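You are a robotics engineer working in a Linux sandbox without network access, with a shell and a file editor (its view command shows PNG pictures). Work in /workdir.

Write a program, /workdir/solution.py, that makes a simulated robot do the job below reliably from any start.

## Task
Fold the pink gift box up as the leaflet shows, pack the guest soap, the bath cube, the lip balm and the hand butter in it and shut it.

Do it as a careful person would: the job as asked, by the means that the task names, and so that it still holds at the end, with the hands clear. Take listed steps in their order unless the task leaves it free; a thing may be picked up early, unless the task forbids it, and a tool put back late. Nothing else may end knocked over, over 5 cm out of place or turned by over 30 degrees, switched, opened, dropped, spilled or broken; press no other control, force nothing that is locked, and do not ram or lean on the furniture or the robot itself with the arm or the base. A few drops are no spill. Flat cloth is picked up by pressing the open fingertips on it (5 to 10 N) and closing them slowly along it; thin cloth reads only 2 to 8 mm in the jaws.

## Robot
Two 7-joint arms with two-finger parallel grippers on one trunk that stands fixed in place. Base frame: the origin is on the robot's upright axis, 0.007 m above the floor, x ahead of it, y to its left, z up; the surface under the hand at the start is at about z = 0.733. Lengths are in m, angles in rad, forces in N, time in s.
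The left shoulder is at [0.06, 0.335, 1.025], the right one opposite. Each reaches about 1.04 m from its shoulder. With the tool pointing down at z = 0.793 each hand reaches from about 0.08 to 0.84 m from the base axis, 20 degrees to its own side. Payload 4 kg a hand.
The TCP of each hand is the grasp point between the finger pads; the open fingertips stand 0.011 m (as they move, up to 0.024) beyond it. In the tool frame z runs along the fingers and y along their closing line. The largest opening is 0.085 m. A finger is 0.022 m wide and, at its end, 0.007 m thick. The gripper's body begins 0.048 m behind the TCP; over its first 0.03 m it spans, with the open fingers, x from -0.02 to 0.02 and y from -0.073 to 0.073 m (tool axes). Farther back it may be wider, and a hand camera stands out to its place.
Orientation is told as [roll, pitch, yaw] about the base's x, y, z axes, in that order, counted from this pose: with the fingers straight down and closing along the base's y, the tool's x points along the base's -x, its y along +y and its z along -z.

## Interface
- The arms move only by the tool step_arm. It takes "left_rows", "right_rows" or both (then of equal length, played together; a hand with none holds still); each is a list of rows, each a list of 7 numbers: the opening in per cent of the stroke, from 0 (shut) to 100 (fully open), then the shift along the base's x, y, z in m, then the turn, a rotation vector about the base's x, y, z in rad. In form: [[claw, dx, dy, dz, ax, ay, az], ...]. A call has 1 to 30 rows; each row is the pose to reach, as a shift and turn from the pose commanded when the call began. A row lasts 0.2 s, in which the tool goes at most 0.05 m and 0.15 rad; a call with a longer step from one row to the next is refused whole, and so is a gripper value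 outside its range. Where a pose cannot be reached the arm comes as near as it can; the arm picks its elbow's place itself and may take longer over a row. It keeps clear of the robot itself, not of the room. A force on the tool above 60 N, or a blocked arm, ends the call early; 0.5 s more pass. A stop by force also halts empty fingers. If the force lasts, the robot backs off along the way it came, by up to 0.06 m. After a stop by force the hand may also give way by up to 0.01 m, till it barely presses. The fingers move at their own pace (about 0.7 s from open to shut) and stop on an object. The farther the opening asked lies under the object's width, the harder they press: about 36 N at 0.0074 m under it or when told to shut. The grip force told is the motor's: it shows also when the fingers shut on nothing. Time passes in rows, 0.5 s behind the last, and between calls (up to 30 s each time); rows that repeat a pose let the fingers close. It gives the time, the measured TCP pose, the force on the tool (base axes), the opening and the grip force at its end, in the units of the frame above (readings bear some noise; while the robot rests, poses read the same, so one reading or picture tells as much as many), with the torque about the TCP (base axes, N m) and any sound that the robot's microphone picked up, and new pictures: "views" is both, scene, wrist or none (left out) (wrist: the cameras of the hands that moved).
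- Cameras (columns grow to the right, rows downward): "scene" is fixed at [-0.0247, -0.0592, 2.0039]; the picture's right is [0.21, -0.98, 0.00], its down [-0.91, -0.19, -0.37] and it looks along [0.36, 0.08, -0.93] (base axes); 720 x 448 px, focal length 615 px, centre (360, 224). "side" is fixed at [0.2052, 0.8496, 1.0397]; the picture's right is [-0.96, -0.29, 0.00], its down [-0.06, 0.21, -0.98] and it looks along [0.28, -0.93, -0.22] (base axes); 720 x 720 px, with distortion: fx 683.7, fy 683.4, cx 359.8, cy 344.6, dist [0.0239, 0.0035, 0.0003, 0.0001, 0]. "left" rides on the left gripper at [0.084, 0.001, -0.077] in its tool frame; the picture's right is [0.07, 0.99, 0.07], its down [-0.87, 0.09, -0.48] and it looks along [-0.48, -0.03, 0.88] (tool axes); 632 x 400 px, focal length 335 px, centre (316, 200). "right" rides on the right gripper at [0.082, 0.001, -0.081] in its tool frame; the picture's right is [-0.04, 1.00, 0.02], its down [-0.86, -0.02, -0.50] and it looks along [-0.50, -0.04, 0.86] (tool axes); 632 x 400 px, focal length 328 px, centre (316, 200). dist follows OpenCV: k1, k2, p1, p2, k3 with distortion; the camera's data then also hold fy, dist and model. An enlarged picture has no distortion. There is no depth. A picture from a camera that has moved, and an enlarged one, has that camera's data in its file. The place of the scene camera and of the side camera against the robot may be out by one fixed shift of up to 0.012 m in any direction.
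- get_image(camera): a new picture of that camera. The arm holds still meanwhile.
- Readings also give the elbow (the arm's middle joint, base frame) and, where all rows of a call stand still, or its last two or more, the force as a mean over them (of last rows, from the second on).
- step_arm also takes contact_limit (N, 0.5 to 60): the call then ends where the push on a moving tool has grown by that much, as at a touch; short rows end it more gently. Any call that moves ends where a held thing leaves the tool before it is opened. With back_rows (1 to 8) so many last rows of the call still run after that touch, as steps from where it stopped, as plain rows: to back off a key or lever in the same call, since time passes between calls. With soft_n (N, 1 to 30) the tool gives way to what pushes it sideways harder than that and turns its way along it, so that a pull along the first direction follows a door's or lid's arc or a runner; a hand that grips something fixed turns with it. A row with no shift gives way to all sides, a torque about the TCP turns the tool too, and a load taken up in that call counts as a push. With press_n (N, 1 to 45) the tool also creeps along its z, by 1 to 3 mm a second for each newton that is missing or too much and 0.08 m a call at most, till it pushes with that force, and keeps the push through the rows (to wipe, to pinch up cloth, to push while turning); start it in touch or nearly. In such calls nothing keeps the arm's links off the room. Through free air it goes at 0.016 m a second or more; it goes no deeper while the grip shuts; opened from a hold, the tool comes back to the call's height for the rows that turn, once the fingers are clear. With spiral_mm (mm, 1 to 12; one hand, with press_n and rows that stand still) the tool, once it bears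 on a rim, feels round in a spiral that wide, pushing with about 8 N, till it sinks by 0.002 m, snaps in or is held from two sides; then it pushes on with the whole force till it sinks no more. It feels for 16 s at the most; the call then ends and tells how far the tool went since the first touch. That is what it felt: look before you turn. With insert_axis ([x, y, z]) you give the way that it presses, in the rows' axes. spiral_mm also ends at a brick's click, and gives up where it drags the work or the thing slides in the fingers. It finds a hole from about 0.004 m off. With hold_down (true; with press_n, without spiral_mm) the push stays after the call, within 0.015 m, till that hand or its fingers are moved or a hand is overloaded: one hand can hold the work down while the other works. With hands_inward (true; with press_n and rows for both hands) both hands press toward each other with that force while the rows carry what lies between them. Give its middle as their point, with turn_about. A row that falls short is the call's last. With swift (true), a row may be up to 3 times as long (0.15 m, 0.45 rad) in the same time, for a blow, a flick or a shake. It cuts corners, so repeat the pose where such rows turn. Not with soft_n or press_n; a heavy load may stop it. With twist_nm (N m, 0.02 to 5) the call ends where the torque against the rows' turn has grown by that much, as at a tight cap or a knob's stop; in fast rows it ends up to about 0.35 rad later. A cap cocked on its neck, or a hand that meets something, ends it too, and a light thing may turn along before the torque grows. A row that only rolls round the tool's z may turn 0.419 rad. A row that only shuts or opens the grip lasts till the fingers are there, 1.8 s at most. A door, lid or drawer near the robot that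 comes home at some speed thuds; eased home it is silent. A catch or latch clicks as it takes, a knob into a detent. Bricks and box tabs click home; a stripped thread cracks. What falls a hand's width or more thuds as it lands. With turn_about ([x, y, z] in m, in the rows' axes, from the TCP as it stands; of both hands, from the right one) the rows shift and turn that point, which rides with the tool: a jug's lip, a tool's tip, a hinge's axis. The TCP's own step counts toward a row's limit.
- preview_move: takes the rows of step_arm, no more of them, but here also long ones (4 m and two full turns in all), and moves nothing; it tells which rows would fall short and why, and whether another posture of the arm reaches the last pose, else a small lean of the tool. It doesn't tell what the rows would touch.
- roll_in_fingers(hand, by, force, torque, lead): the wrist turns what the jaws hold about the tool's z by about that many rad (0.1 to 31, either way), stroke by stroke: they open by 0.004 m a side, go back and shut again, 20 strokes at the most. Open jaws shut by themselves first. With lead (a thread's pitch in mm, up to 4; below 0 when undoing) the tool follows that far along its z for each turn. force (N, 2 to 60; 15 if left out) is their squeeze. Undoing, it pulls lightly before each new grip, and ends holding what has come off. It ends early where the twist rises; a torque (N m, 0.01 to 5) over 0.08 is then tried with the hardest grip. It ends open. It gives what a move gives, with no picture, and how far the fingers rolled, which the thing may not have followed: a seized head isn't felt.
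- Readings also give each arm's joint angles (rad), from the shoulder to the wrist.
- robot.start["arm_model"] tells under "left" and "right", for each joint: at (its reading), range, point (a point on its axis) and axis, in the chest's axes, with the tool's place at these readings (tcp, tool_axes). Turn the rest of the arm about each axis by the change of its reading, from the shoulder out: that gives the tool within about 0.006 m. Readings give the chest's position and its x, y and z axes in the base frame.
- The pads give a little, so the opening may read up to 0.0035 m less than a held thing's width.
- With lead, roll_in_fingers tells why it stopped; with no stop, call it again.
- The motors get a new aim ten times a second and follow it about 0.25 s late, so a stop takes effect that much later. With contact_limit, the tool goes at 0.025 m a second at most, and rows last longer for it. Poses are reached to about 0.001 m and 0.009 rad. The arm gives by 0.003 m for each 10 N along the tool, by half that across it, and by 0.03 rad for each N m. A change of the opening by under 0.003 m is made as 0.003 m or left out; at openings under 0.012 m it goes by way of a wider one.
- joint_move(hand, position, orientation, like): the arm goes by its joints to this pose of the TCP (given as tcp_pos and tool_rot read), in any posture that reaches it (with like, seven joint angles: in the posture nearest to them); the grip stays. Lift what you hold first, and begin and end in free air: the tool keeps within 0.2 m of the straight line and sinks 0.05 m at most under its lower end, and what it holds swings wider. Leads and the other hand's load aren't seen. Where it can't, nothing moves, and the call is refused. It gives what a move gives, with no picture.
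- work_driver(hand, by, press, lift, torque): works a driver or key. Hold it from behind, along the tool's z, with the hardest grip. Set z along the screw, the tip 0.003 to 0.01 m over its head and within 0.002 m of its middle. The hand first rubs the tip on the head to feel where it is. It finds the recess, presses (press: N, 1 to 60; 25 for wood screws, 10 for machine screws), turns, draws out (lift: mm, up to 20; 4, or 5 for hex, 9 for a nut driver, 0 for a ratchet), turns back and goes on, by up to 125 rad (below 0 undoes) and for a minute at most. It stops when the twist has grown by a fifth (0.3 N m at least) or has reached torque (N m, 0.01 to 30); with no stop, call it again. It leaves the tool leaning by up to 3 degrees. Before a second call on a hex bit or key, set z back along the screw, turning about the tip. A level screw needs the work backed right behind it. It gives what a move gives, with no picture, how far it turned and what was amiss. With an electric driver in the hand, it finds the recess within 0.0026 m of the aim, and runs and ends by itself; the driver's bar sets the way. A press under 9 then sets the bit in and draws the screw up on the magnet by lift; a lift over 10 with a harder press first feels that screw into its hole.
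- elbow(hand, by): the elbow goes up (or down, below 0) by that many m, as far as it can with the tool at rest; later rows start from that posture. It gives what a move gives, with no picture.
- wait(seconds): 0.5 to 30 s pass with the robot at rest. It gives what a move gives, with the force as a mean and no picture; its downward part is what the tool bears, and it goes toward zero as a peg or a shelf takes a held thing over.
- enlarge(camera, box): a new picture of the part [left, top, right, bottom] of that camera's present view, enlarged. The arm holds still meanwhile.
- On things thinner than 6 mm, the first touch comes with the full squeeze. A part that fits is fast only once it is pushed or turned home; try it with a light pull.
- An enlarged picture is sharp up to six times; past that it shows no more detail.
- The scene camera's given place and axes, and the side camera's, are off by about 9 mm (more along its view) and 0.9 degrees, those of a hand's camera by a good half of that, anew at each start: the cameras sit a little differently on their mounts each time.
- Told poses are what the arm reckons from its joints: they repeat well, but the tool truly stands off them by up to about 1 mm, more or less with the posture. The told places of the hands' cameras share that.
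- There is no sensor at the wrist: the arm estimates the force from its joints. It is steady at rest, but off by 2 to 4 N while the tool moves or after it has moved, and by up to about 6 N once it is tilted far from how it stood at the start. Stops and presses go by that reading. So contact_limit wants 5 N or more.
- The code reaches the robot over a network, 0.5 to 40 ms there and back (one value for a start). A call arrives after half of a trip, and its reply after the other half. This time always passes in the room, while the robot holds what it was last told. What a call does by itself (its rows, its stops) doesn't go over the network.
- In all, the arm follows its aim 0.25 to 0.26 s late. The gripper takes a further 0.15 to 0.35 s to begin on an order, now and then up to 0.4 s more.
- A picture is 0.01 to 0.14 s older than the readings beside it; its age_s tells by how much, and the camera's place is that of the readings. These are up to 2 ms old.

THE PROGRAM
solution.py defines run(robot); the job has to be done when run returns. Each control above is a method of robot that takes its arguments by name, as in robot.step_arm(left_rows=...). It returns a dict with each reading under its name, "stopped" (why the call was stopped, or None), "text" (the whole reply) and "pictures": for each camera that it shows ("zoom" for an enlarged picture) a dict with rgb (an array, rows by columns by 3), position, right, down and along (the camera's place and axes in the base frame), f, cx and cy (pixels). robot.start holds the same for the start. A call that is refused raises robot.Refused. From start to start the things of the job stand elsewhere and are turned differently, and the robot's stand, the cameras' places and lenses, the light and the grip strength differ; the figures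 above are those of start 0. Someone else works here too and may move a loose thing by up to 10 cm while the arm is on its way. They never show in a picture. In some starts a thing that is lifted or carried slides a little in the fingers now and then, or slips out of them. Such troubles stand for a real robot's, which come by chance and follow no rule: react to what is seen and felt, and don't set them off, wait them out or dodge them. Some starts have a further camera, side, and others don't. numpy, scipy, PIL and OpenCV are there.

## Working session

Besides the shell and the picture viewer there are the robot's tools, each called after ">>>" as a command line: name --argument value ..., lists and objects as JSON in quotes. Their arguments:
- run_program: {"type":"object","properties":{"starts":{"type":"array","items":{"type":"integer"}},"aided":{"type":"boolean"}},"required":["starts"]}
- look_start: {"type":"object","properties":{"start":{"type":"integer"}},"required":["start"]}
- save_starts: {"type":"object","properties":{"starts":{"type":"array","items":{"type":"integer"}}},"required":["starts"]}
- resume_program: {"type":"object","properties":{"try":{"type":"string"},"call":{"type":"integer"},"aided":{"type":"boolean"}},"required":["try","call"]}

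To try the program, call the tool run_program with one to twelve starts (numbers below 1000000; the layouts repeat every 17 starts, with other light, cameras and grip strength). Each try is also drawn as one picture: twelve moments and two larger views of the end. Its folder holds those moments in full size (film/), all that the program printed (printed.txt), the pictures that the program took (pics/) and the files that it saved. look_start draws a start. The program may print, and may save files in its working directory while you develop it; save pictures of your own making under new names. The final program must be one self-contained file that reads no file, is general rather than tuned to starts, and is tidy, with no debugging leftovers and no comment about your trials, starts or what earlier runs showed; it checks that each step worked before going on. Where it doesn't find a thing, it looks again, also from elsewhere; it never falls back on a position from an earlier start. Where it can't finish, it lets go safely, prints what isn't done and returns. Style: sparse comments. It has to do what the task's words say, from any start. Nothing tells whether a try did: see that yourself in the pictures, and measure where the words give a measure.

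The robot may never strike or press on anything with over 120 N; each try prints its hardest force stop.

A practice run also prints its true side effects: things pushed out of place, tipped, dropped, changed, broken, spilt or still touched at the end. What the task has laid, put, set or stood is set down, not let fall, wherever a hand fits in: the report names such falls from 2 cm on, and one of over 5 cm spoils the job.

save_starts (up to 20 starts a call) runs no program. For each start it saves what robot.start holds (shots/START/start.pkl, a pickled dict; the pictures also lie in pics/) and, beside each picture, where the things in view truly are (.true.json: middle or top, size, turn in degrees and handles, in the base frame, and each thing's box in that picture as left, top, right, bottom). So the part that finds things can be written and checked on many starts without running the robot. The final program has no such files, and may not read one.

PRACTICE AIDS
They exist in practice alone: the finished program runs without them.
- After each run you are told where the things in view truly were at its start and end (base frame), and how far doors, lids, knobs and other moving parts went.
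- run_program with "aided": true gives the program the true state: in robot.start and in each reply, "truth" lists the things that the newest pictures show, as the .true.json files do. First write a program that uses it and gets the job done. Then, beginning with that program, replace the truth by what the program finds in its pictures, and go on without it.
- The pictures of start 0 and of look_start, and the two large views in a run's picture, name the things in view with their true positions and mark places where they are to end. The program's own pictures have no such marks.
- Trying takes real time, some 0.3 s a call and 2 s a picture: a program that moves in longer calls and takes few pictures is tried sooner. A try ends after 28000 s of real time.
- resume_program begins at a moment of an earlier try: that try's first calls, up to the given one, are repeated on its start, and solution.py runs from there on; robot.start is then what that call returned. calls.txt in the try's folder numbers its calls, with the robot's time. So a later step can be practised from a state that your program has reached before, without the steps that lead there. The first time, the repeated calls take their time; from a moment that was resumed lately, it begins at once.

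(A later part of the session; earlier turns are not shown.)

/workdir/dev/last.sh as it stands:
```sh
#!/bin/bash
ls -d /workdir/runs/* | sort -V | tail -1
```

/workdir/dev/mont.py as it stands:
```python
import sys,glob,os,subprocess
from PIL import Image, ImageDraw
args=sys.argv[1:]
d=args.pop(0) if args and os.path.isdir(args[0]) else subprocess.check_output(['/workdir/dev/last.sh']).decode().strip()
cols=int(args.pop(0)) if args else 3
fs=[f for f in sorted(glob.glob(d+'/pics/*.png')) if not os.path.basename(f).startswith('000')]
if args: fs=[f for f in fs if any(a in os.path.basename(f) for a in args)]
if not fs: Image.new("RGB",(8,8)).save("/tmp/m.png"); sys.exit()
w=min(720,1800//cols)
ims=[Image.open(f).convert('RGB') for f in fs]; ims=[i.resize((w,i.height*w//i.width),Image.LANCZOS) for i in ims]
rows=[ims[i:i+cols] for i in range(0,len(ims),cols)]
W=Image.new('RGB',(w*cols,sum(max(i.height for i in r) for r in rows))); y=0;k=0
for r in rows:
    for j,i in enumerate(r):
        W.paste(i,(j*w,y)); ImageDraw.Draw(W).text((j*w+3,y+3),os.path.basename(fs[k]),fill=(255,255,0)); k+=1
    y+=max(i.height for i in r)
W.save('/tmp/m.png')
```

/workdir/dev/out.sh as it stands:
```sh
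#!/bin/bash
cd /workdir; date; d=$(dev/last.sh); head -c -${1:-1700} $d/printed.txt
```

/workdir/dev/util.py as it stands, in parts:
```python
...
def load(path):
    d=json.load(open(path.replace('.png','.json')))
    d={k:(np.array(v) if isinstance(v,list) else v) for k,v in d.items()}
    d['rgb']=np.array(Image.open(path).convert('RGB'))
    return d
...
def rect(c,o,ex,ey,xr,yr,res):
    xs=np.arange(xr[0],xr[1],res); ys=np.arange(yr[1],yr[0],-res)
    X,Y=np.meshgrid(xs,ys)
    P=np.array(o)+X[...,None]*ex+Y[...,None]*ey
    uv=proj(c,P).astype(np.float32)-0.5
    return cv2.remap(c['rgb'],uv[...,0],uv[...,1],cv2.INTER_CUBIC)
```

```bash
cd /workdir; dev/out.sh; python3 dev/mont.py 3 zoom
```

```text
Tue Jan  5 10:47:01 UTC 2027
   truth =[473.0 176.0 736.0]-106.0/0 fw=7.9
   truth =[473.0 176.0 736.0]-106.0/0 fw=7.9
   truth =[473.0 176.0 736.0]-106.0/0 fw=7.9
t 13.7 w11 r [40.1 -125.3 2.3] e[0.1 0.5 -0.1] F[0.8 0.8 1.4] g0.0 =[0.0 0.0 1.0]-106.0/0 fw=7.9
t 15.6 w15 r [39.3 -108.9 17.0] e[-0.7 -7.5 0.5] F[1.6 -9.1 1.3] g0.0 =[0.0 0.0 1.0]-106.0/0 fw=23.3
t 18.1 w21 l [38.6 14.6 5.2] e[-0.1 1.4 -0.0] F[-2.7 6.7 22.0] g0.0 | r [38.6 -34.9 33.9] e[-1.4 -1.3 2.6] F[1.0 -3.6 2.9] g0.0 =[-0.8 2.9 1.0]-106.0/0 fw=119.9
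t 20.2 w26 r [39.2 -89.8 27.0] e[-0.8 -0.4 0.7] F[1.0 -0.1 0.2] g0.0 =[-0.6 1.9 1.0]-106.0/0 fw=59.0
t 22.3 w30 l [38.6 14.4 5.2] e[-0.0 1.2 -0.0] F[-2.7 6.6 22.0] g0.0 | r [39.6 -33.8 33.1] e[-0.4 -0.2 1.9] F[0.4 -2.5 4.9] g0.0 =[-0.6 1.9 1.0]-106.0/0 fw=121.7
t 24.4 w34 r [39.8 -89.8 26.6] e[-0.2 -0.4 0.4] F[0.5 1.0 0.5] g0.0 =[-0.6 1.9 1.0]-106.0/0 fw=61.9
t 26.5 w39 l [38.7 14.3 5.2] e[-0.0 1.2 -0.0] F[-2.6 6.3 22.2] g0.0 | r [39.0 -34.2 33.0] e[-1.0 -0.6 1.7] F[1.0 -2.3 4.1] g0.0 =[-0.6 1.9 1.0]-106.0/0 fw=121.4
t 42.0 w66 l [38.8 14.1 5.2] e[0.1 1.0 -0.0] F[-2.6 6.1 22.2] g0.0 | r [39.1 -33.9 32.8] e[-0.9 -0.4 1.6] F[0.6 -1.9 3.9] g0.0 =[-0.6 1.9 1.0]-106.0/0 fw=122.1
t 44.1 w70 r [39.9 -89.8 27.0] e[-0.1 -0.5 0.8] F[-0.1 0.2 0.1] g0.0 =[-0.6 1.9 1.0]-106.0/0 fw=72.1
t 46.2 w74 l [38.5 14.1 5.0] e[-0.1 0.9 -0.2] F[-2.7 6.1 22.1] g0.0 | r [39.3 -27.0 26.2] e[-0.7 -2.1 3.4] F[1.1 -4.2 6.0] g0.0 =[-0.6 1.9 1.0]-106.0/0 fw=136.5 lfe=-3.5 rfe=-3.5
t 48.2 w78 r [40.0 -89.1 26.6] e[0.0 0.3 0.3] F[0.7 0.6 0.6] g0.0 =[-0.6 1.9 1.0]-106.0/0 fw=74.8 lfe=-1.1 rfe=-1.1
t 50.3 w83 l [38
```

View /tmp/m.png

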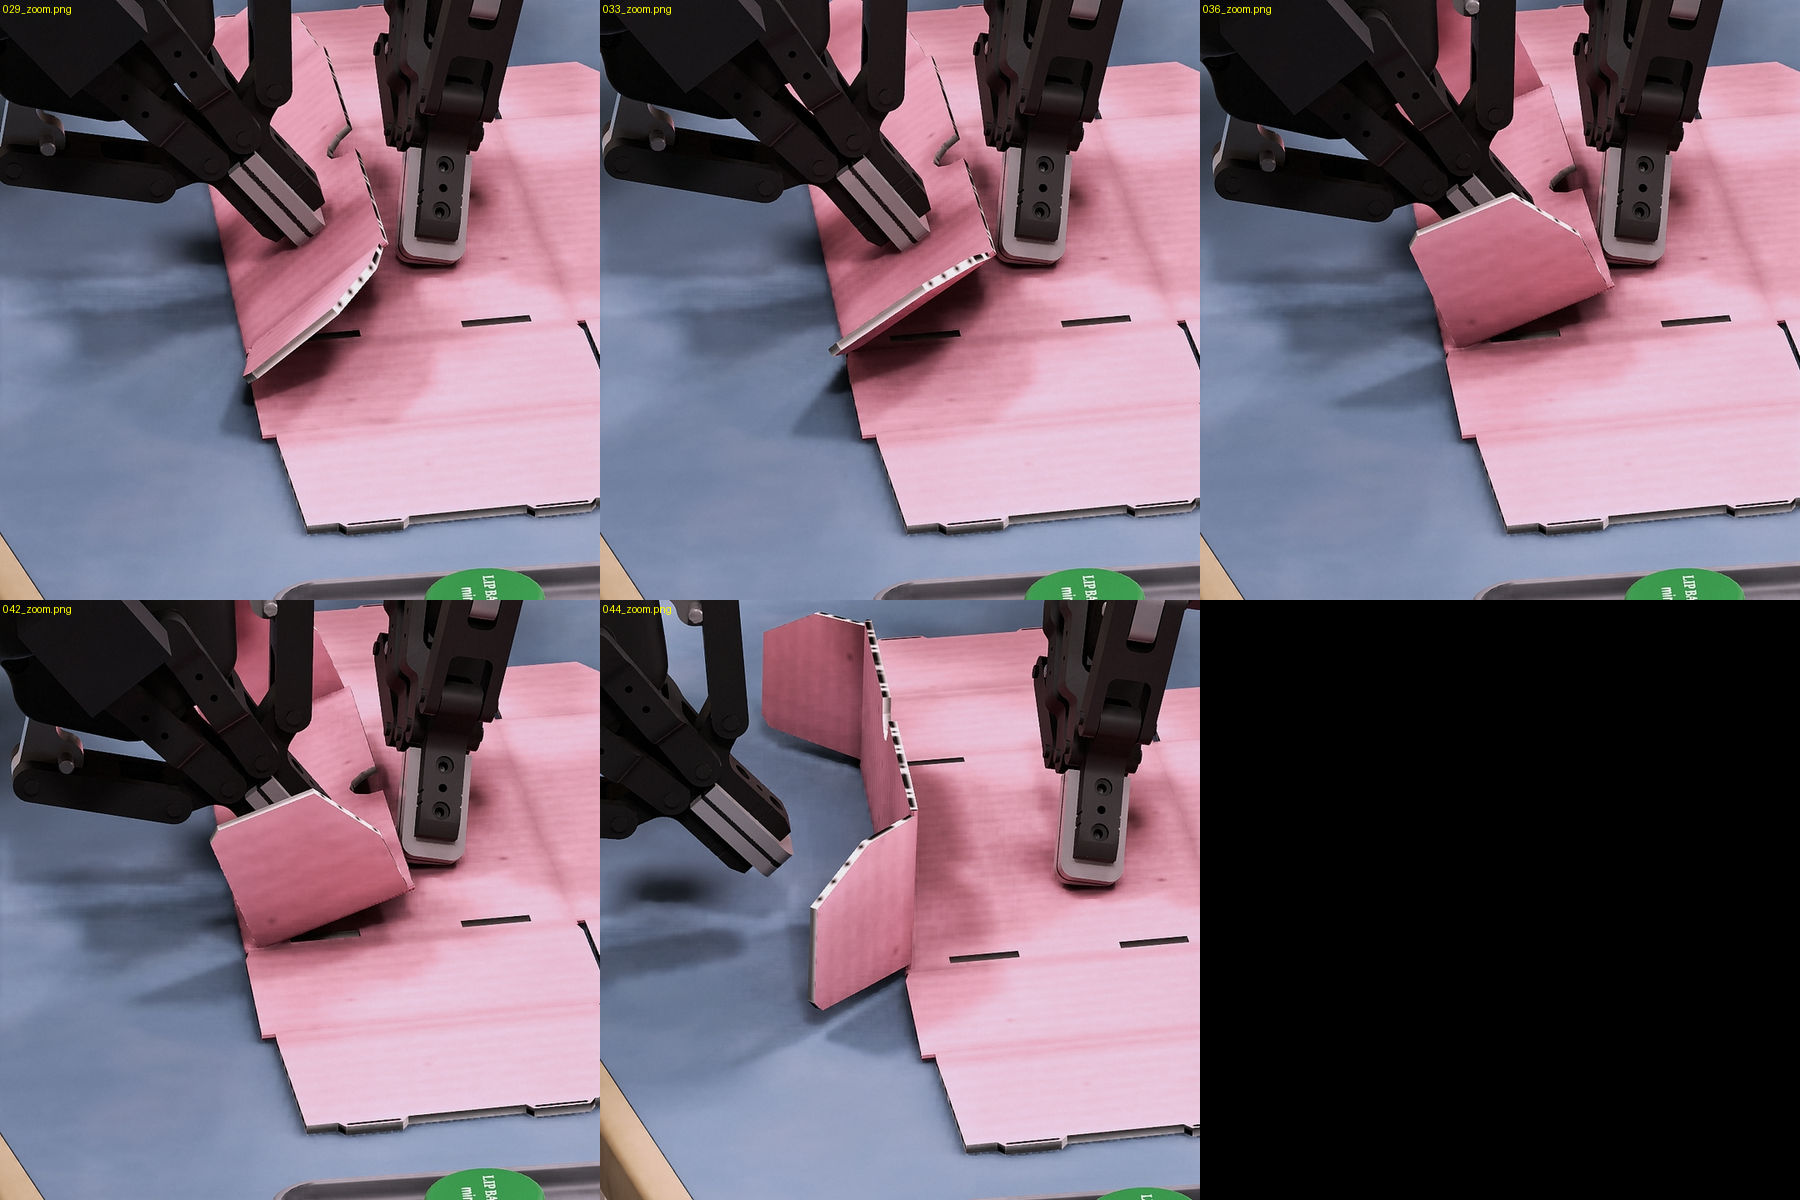

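```bash
cd /workdir; ls; ls dev runs; cat dev/lib0.py; cat dev/e1.py; cat dev/util.py dev/mont.py dev/last.sh dev/out.sh
```

```text
dev
pics
runs
shots
solution.py
start0
dev:
e1.py
e2.py
e3.py
last.sh
lib0.py
mont.py
out.sh
util.py

runs:
002_start16
003_start2
004_start1
005_start1
006_start1
007_start1
008_start1
009_start1
010_start1
011_start1
012_start1
013_start1
014_start1
import numpy as np, cv2, pickle, time
from scipy.spatial.transform import Rotation as Rot
np.set_printoptions(precision=4,suppress=True,linewidth=200)
R0=np.diag([-1.,1.,-1.])
T0=time.time()
HANDS=('left','right')
def rv(v): return Rot.from_rotvec(v).as_matrix()
def lg(R): return Rot.from_matrix(R).as_rotvec()
def Rx(d): return rv([np.radians(d),0,0])
def Ry(d): return rv([0,np.radians(d),0])
def Rz(d): return rv([0,0,np.radians(d)])
def fm(v): return '['+' '.join('%.1f'%x for x in v)+']'
def V(*a): return np.array(a,float)
def tipz(g):
    y=0.037-0.0427*(1-g/100)
    return 0.011+np.sqrt(0.0575**2-y*y)-0.044
class Bot:
    def __init__(s,robot):
        s.r=robot; s.last=robot.start; s.T={}
        s.cmd={}; s.grip={}
        for h in HANDS:
            s.cmd[h]=s.meas(h); s.grip[h]=float(np.clip(s.last[h+'_finger_gap']/0.085*100,0,100))
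            if s.grip[h]<2 or s.last[h+'_gripper_force']>5: s.grip[h]=0
        s.note(s.last)
    def note(s,r):
        for t in r.get('truth') or []: s.T[t['name'].replace('pink gift box ','')]=t
    def meas(s,h):
        return np.array(s.last[h+'_tcp_pos']),Rot.from_euler('xyz',s.last[h+'_tool_rot']).as_matrix()@R0
    def frame(s):
        b=s.T['pink gift box']; s.o=V(*b['centre'][:2],b['foot_top_z'][0]); s.B=Rz(b['yaw'])
    def force(s,h): return s.B.T@np.array(s.last[h+'_wrist_force'])
    def tip(s,h):
        p,R=s.meas(h); return s.B.T@(p+R[:,2]*tipz(s.grip[h])-s.o)
    def ctip(s,h):
        p,R=s.cmd[h]; return s.B.T@(p+R[:,2]*tipz(s.grip[h])-s.o)
    def W(s,p,R,g=0):
        R=s.B@R@R0; return (s.o+s.B@V(*p)-R[:,2]*tipz(g),R,g)
    def go(s,left=None,right=None,v=0.045,w=0.14,hold=0,quiet=False,**kw):
        ways={h:(x if isinstance(x,list) else [x]) for h,x in (('left',left),('right',right)) if x is not None}
        n=max(len(x) for x in ways.values())
        tr={h:[] for h in ways}; cur={h:s.cmd[h] for h in ways}
        for i in range(n):
            tg={h:ways[h][min(i,len(ways[h])-1)] for h in ways}
            m=max(1,int(np.ceil(max(max(np.linalg.norm(tg[h][0]-cur[h][0])/v,np.linalg.norm(lg(tg[h][1]@cur[h][1].T))/w) for h in ways)-1e-6)))
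            for h in ways:
                d=lg(tg[h][1]@cur[h][1].T)
                for k in range(1,m+1): tr[h].append((cur[h][0]+(tg[h][0]-cur[h][0])*k/m,rv(d*k/m)@cur[h][1],tg[h][2]))
                cur[h]=tg[h]
        for h in tr: tr[h]+=[tr[h][-1]]*hold
        N=len(next(iter(tr.values())))
        for a in range(0,N,30):
            rows={h+'_rows':[[float(g)]+[float(x) for x in np.r_[p-s.cmd[h][0],lg(R@s.cmd[h][1].T)]] for p,R,g in tr[h][a:a+30]] for h in tr}
            s.last=r=s.r.step_arm(**rows,**kw); s.note(r)
            for h in tr:
                p,R,g=tr[h][a:a+30][-1]; s.cmd[h]=(p,R); s.grip[h]=g
                if r['stopped'] or 'press_n' in kw or 'soft_n' in kw: s.cmd[h]=s.meas(h)
            if r['stopped']: break
        if not quiet: s.show(tr)
        return r
    def show(s,hs=HANDS):
        r=s.last
        extra=[l[:110] for l in r['text'].split('\n') if not l.startswith(('t:','left_','right_','chest','left joints allow','right joints allow'))]
        print('t',r['t'],'w%.0f'%(time.time()-T0),' | '.join(f"{h[0]} {fm(s.tip(h)*1000)} e{fm((s.tip(h)-s.ctip(h))*1000)} F{fm(s.force(h))} g{r[h+'_finger_gap']*1000:.1f}" for h in hs),*extra,s.ang(r))
    def zoom(s,cam,p=(0,0.03,0.03),rad=0.2):
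        c=s.cams[cam]; d=s.o+s.B@V(*p)-c['position']; z=d@c['along']
        u=c['cx']+c['f']*(d@c['right'])/z; v=c['cy']+c['f']*(d@c['down'])/z; q=c['f']*rad/z
        H,Wd=c['shape'][:2]; qy=q*H/Wd
        r=s.r.enlarge(camera=cam,box=[int(max(0,u-q)),int(max(0,v-qy)),int(min(Wd,u+q)),int(min(H,v+qy))]); s.note(r); s.angles(r)
        return r
    def pic(s,cam):
        r=s.r.get_image(camera=cam); s.note(r); s.angles(r); return r['pictures'][cam]
    def angles(s,r=None):
        r=r or s.last
        print('   truth',s.ang(r))
    def ang(s,r):
        return (' '.join(''.join(w[0] if w!='wing' else 'G' for w in t['name'].split()[3:])+'='+str(t['now'] if 'now' in t else fm(1000*s.B.T@(V(*t['centre'])-s.o))+'%s/%s'%(t.get('yaw'),t.get('tilt'))) for t in sorted(r.get('truth') or [],key=lambda t:t['name']) if abs(t.get('now',0))>0.5 or t['name']=='pink gift box'))
    def getcams(s):
        s.cams={}
        for c in ('scene','side'):
            p=s.r.start['pictures'].get(c) or s.pic(c)
            s.cams[c]=dict(p,shape=p['rgb'].shape)
def run(robot):
    b=Bot(robot); b.o=V(0,0,0); b.B=np.eye(3); b.getcams(); b.pic('right'); b.frame(); W=b.W
    X=.04
    def pad(y,z,al,g=0):
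        R=Rx(al)@Rz(0)
        return W(V(X,y,z)+R@V(0,-.006,0),R,g)
    def arc(a,L=.042):
        e=V(0,-.054,.0015)+Rx(-a)@V(0,-L,-.0015)
        return pad(e[1],e[2],np.interp(a,[10,30,60,130,170],[20,35,45,45,35]))
    b.go(right=[pad(-.125,.03,15),pad(-.12,.004,15)],v=.02,hold=3)
    b.go(right=[pad(-.109,.004,15),arc(12,.051),arc(25,.046)],v=.005)
    lo=25
    for top,wt in ((128,0),(128,0),(128,15),(145,0),(160,0),(172,0),(185,0),(195,3)):
        b.go(right=[arc(x) for x in np.linspace(lo,top,8)],v=.02,quiet=True);b.show()
        if wt: b.last=robot.wait(seconds=wt); b.show()
        if top>150: b.zoom('side',(.05,-.03,.02),.1)
        lo=45
        b.go(right=[arc(x) for x in np.linspace(top-10,lo,7)],v=.03)
    b.zoom('side',(.05,-.05,.03),.1)
import json, numpy as np, cv2
from PIL import Image
def load(path):
    d=json.load(open(path.replace('.png','.json')))
    d={k:(np.array(v) if isinstance(v,list) else v) for k,v in d.items()}
    d['rgb']=np.array(Image.open(path).convert('RGB'))
    return d
def proj(c,P):
    d=np.asarray(P)-c['position']
    z=d@c['along']; x=d@c['right']/z; y=d@c['down']/z
    if 'dist' in c:
        k1,k2,p1,p2,k3=c['dist']; r2=x*x+y*y; g=1+k1*r2+k2*r2**2+k3*r2**3
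        x,y=x*g+2*p1*x*y+p2*(r2+2*x*x),y*g+p1*(r2+2*y*y)+2*p2*x*y
    return np.stack([c['cx']+c['f']*x,c['cy']+c.get('fy',c['f'])*y],-1)
def rect(c,o,ex,ey,xr,yr,res):
    xs=np.arange(xr[0],xr[1],res); ys=np.arange(yr[1],yr[0],-res)
    X,Y=np.meshgrid(xs,ys)
    P=np.array(o)+X[...,None]*ex+Y[...,None]*ey
    uv=proj(c,P).astype(np.float32)-0.5
    return cv2.remap(c['rgb'],uv[...,0],uv[...,1],cv2.INTER_CUBIC)
import sys,glob,os,subprocess
from PIL import Image, ImageDraw
args=sys.argv[1:]
d=args.pop(0) if args and os.path.isdir(args[0]) else subprocess.check_output(['/workdir/dev/last.sh']).decode().strip()
cols=int(args.pop(0)) if args else 3
fs=[f for f in sorted(glob.glob(d+'/pics/*.png')) if not os.path.basename(f).startswith('000')]
if args: fs=[f for f in fs if any(a in os.path.basename(f) for a in args)]
if not fs: Image.new("RGB",(8,8)).save("/tmp/m.png"); sys.exit()
w=min(720,1800//cols)
ims=[Image.open(f).convert('RGB') for f in fs]; ims=[i.resize((w,i.height*w//i.width),Image.LANCZOS) for i in ims]
rows=[ims[i:i+cols] for i in range(0,len(ims),cols)]
W=Image.new('RGB',(w*cols,sum(max(i.height for i in r) for r in rows))); y=0;k=0
for r in rows:
    for j,i in enumerate(r):
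        W.paste(i,(j*w,y)); ImageDraw.Draw(W).text((j*w+3,y+3),os.path.basename(fs[k]),fill=(255,255,0)); k+=1
    y+=max(i.height for i in r)
W.save('/tmp/m.png')
#!/bin/bash
ls -d /workdir/runs/* | sort -V | tail -1
#!/bin/bash
cd /workdir; date; d=$(dev/last.sh); head -c -${1:-1700} $d/printed.txt
```

```bash
cd /workdir; ls runs/002_start16/pics runs/014_start1 runs/014_start1/pics; cat runs/012_start1/calls.txt | head -40; cat shots/0/pics/000_scene.true.json | head -c 6000
```

```text
runs/002_start16/pics:
000_left.json
000_left.png
000_right.json
000_right.png
000_scene.json
000_scene.png
000_side.json
000_side.png
001_left.json
001_left.png
001_right.json
001_right.png
001_scene.json
001_scene.png
002_zoom.json
002_zoom.png
003_zoom.json
003_zoom.png
004_zoom.json
004_zoom.png
005_zoom.json
005_zoom.png
006_zoom.json
006_zoom.png
007_zoom.json
007_zoom.png
008_zoom.json
008_zoom.png

runs/014_start1:
calls.txt
film
film.png
pics
printed.txt
solution.py

runs/014_start1/pics:
010_scene.json
010_scene.png
011_side.json
011_side.png
012_right.json
012_right.png
029_zoom.json
029_zoom.png
033_zoom.json
033_zoom.png
036_zoom.json
036_zoom.png
042_zoom.json
042_zoom.png
044_zoom.json
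044_zoom.png
1 3.6 s step_arm
2 6.0 s step_arm
3 7.7 s step_arm
4 9.2 s step_arm
5 9.2 s get_image
6 11.5 s step_arm
{"time_s": 0.0, "things": [{"name": "pink gift box", "centre": [0.401, 0.168, 0.735], "size": [0.181, 0.108, 0.003], "yaw": -143.0, "tilt": 0, "foot_top_z": [0.733, 0.736], "box": [261, 194, 343, 286]}, {"name": "guest soap", "centre": [0.443, -0.129, 0.747], "size": [0.054, 0.035, 0.019], "yaw": 4.0, "tilt": 0, "foot_top_z": [0.737, 0.756], "box": [432, 230, 451, 258]}, {"name": "pink gift box inside", "top": [0.404, 0.165, 0.736], "size": [0.137, 0.081], "yaw": -143.0}, {"name": "bath cube", "centre": [0.348, -0.189, 0.749], "size": [0.032, 0.032, 0.024], "yaw": -96.0, "tilt": 0, "foot_top_z": [0.737, 0.761], "box": [454, 281, 474, 302]}, {"name": "lip balm", "centre": [0.353, -0.122, 0.747], "size": [0.034, 0.034, 0.019], "yaw": -90.0, "tilt": 0, "foot_top_z": [0.737, 0.757], "box": [424, 274, 441, 292]}, {"name": "hand butter", "centre": [0.437, -0.191, 0.748], "size": [0.036, 0.036, 0.022], "yaw": -90.0, "tilt": 0, "foot_top_z": [0.737, 0.759], "box": [462, 242, 480, 261]}, {"name": "pink gift box back wall", "centre": [0.452, 0.102, 0.735], "moves": "turns", "axis": [-0.79, -0.61, 0.0], "pivot": [0.434, 0.125, 0.735], "now": -0.0, "shut_open": [90.0, 0.0], "box": [307, 184, 366, 263]}, {"name": "gift tray", "centre": [0.395, -0.156, 0.739], "size": [0.142, 0.193, 0.012], "yaw": -90.0, "tilt": 0, "foot_top_z": [0.733, 0.745], "box": [410, 221, 490, 319]}, {"name": "pink gift box lid", "centre": [0.502, 0.037, 0.735], "moves": "turns", "axis": [-0.79, -0.61, 0.0], "pivot": [0.47, 0.079, 0.735], "now": -0.0, "shut_open": [90.0, 0.0], "box": [333, 168, 408, 248]}, {"name": "pink gift box left back ear", "centre": [0.539, 0.171, 0.735], "handles": [[0.551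, 0.185, 0.735]], "moves": "turns", "axis": [0.61, -0.79, 0.0], "pivot": [0.522, 0.155, 0.735], "now": 0.0, "shut_open": [90.0, 0.0], "box": [300, 170, 330, 194]}, {"name": "pink gift box right back ear", "centre": [0.363, 0.035, 0.735], "handles": [[0.346, 0.027, 0.735]], "moves": "turns", "axis": [-0.61, 0.79, 0.0], "pivot": [0.383, 0.048, 0.735], "now": 0.0, "shut_open": [90.0, 0.0], "box": [343, 252, 370, 282]}, {"name": "pink gift box left outer wall", "centre": [0.497, 0.241, 0.735], "moves": "turns", "axis": [0.61, -0.79, 0.0], "pivot": [0.474, 0.223, 0.735], "now": -0.0, "shut_open": [90.0, 0.0], "box": [251, 176, 307, 214]}, {"name": "pink gift box right outer wall", "centre": [0.306, 0.095, 0.735], "moves": "turns", "axis": [-0.61, 0.79, 0.0], "pivot": [0.329, 0.113, 0.735], "now": -0.0, "shut_open": [90.0, 0.0], "box": [296, 264, 355, 311]}, {"name": "pink gift box left lid wing", "centre": [0.582, 0.098, 0.735], "handles": [[0.604, 0.102, 0.735]], "moves": "turns", "axis": [0.61, -0.79, 0.0], "pivot": [0.564, 0.087, 0.735], "now": 0.0, "shut_open": [90.0, 0.0], "box": [333, 156, 372, 187]}, {"name": "pink gift box front wall", "centre": [0.351, 0.233, 0.735], "moves": "turns", "axis": [0.79, 0.61, 0.0], "pivot": [0.369, 0.211, 0.735], "now": 0.0, "shut_open": [90.0, 0.0], "box": [238, 215, 295, 297]}, {"name": "pink gift box tuck flap", "centre": [0.549, -0.024, 0.735], "handles": [[0.56, -0.038, 0.735]], "moves": "turns", "axis": [-0.79, -0.61, 0.0], "pivot": [0.533, -0.004, 0.735], "now": -0.0, "shut_open": [90.0, 0.0], "box": [376, 164, 424, 226]}]}
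```

View /workdir/start0/pics/000_scene.png

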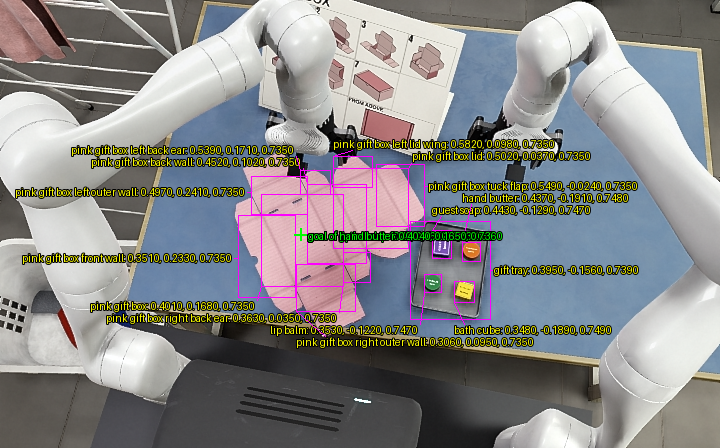

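View /workdir/start0/pics/000_side.png

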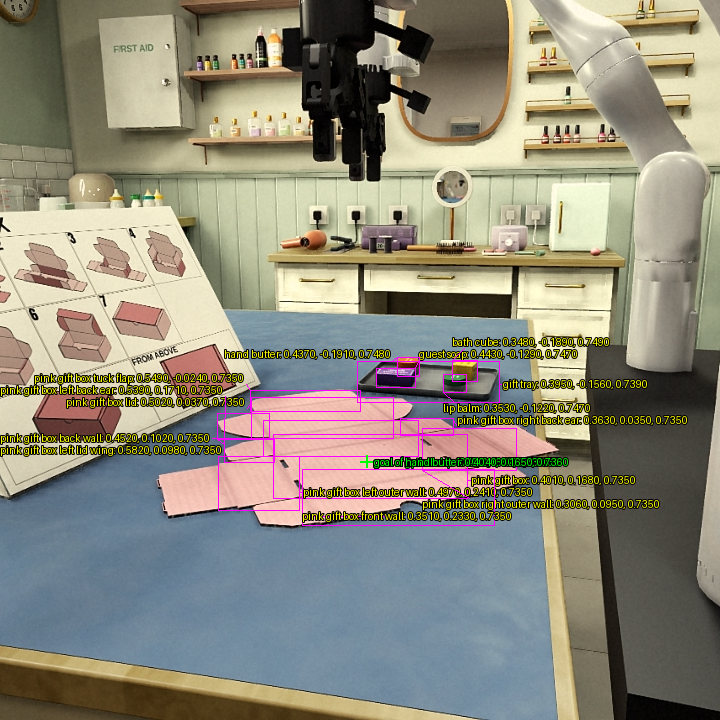

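```bash
cd /workdir; python3 dev/mont.py runs/002_start16 3 zoom
```

```text
(no output)
```

View /tmp/m.png

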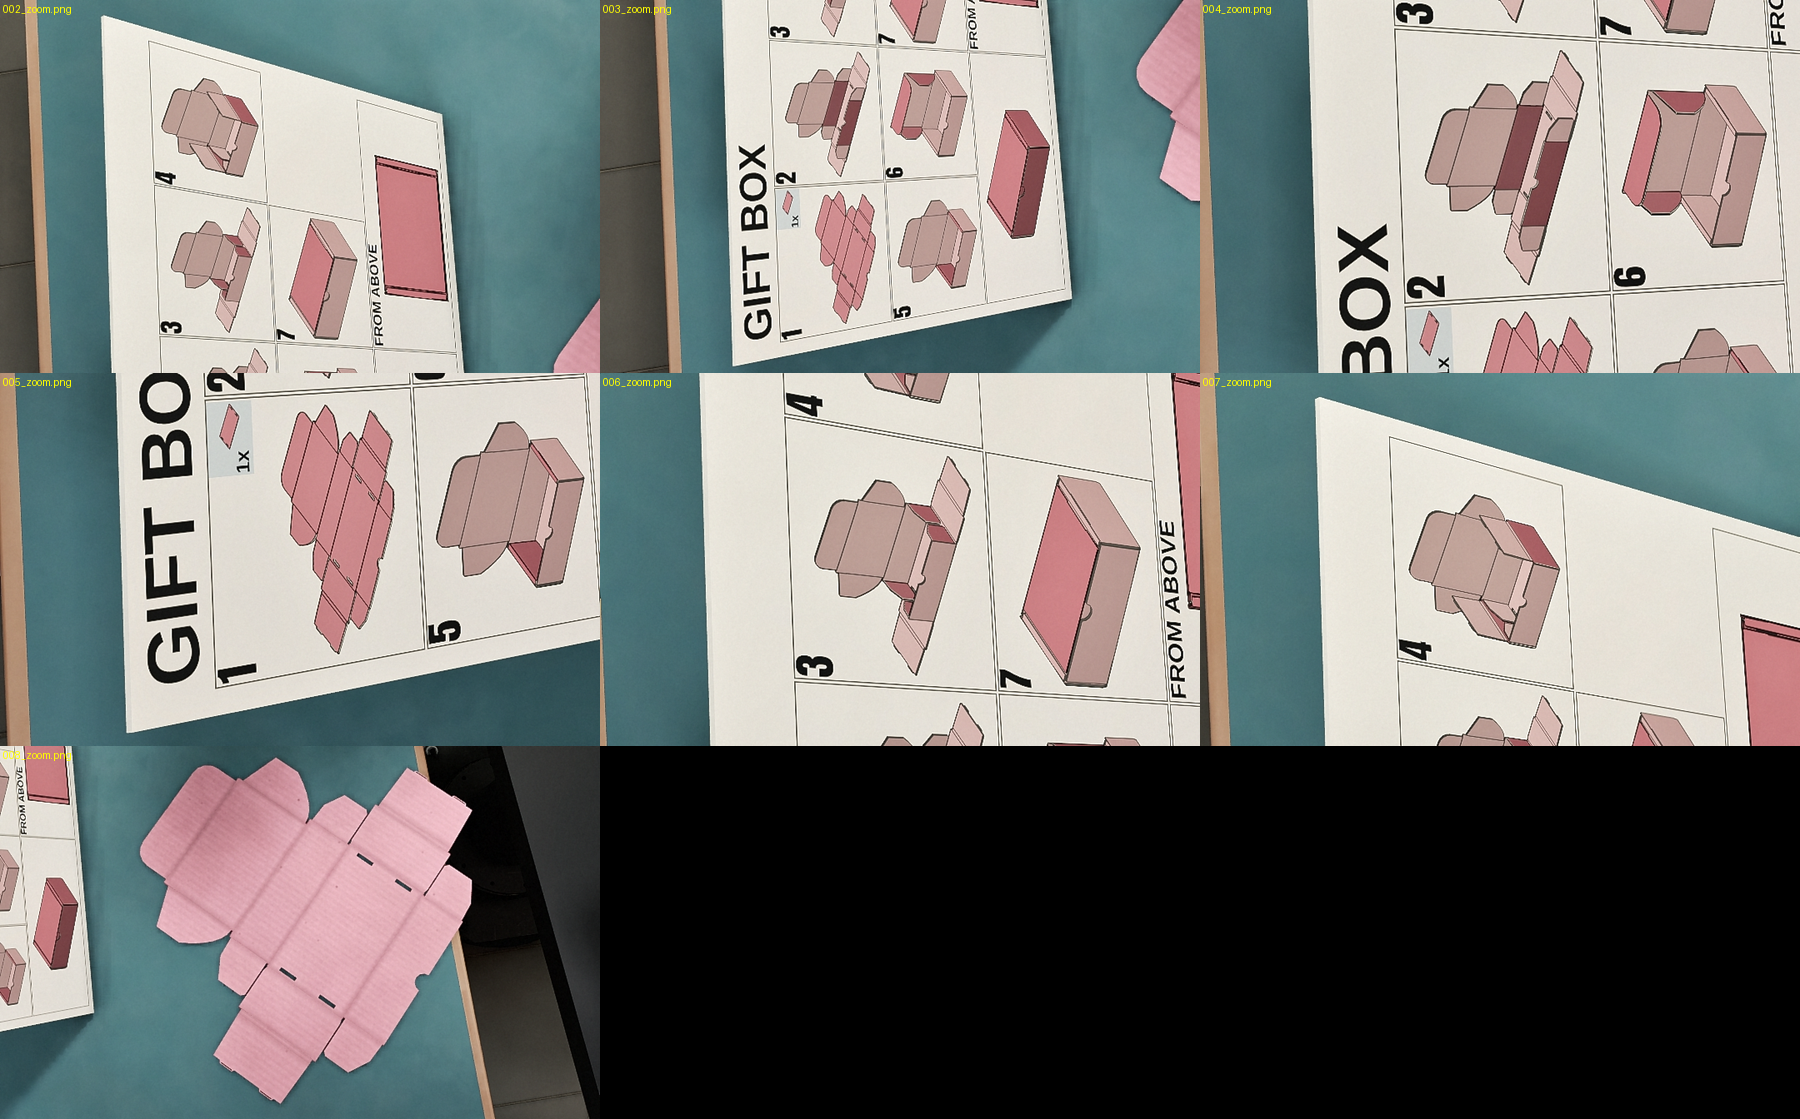

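```bash
cd /workdir; cat > dev/lay.py <<'E'
import sys; sys.path.insert(0,'dev')
from util import *
ims=[]
for s in range(17):
    c=load(f'shots/{s}/pics/000_scene.png'); T={t['name']:t for t in json.load(open(f'shots/{s}/pics/000_scene.true.json'))['things']}
    b=T['pink gift box']; z=b['foot_top_z'][0]; t=T.get('gift tray')
    print(s,b['centre'],b['yaw'],t and (t['centre'],t['size'],t['yaw']), np.round(c['position'],2), round(c['f']))
    im=rect(c,(0,b['centre'][1],z),np.array([0,-1.,0]),np.array([1.,0,0]),(-.4,.5),(.1,.9),.0025).copy()
    for x in np.arange(.2,.9,.1): cv2.line(im,(0,int((.9-x)/.0025)),(8,int((.9-x)/.0025)),(255,255,0),1)
    cv2.putText(im,str(s),(10,20),0,.7,(255,0,0),2); ims.append(im)
ims+= [ims[0]*0]*3
Image.fromarray(np.vstack([np.hstack(ims[i:i+5]) for i in range(0,20,5)])).save('/tmp/m.png')
E
python3 dev/lay.py
```

```text
0 [0.401, 0.168, 0.735] -143.0 ([0.395, -0.156, 0.739], [0.142, 0.193, 0.012], -90.0) [-0.02 -0.06  2.  ] 615
1 [0.464, 0.179, 0.736] -106.0 None [0.17 0.01 1.72] 433
2 [0.387, 0.213, 0.742] -94.0 None [ 0.23 -0.01  2.11] 615
3 [0.373, 0.164, 0.744] -39.0 ([0.34, -0.206, 0.749], [0.155, 0.213, 0.012], -102.0) [-0.05 -0.09  2.06] 615
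4 [0.412, 0.23, 0.741] -106.0 ([0.436, -0.121, 0.745], [0.151, 0.196, 0.011], -70.0) [0.25 0.02 1.79] 415
5 [0.489, 0.091, 0.741] -42.0 ([0.428, -0.3, 0.745], [0.152, 0.21, 0.012], -85.0) [0.21 0.38 2.03] 615
6 [0.412, 0.363, 0.749] -58.0 None [0.25 0.25 1.8 ] 496
7 [0.441, 0.19, 0.735] -94.0 ([0.434, -0.153, 0.74], [0.139, 0.197, 0.013], -86.0) [ 0.2  -0.09  1.7 ] 407
8 [0.416, 0.238, 0.751] -68.0 ([0.465, -0.093, 0.755], [0.147, 0.195, 0.012], -87.0) [-0.    0.13  2.03] 615
9 [0.396, 0.293, 0.744] -102.0 ([0.372, -0.071, 0.749], [0.145, 0.194, 0.012], -96.0) [0.22 0.   1.71] 428
10 [0.375, 0.281, 0.738] -109.0 ([0.412, -0.054, 0.743], [0.151, 0.206, 0.011], -76.0) [ 0.16 -0.01  1.73] 425
11 [0.363, 0.053, 0.746] -114.0 ([0.375, -0.277, 0.75], [0.146, 0.198, 0.012], -80.0) [0.59 0.15 1.72] 428
12 [0.413, 0.28, 0.743] -69.0 ([0.46, -0.07, 0.748], [0.148, 0.203, 0.012], -82.0) [ 0.24 -0.01  1.73] 402
13 [0.422, 0.133, 0.746] -91.0 None [ 0.1  -0.14  2.02] 614
14 [0.316, 0.218, 0.748] -101.0 ([0.367, -0.16, 0.753], [0.141, 0.214, 0.012], -110.0) [0.18 0.02 1.75] 420
15 [0.441, 0.157, 0.751] -76.0 ([0.418, -0.204, 0.756], [0.139, 0.191, 0.012], -84.0) [ 0.2  -0.19  1.69] 410
16 [0.409, 0.134, 0.74] -137.0 None [0.49 0.13 1.76] 454
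```

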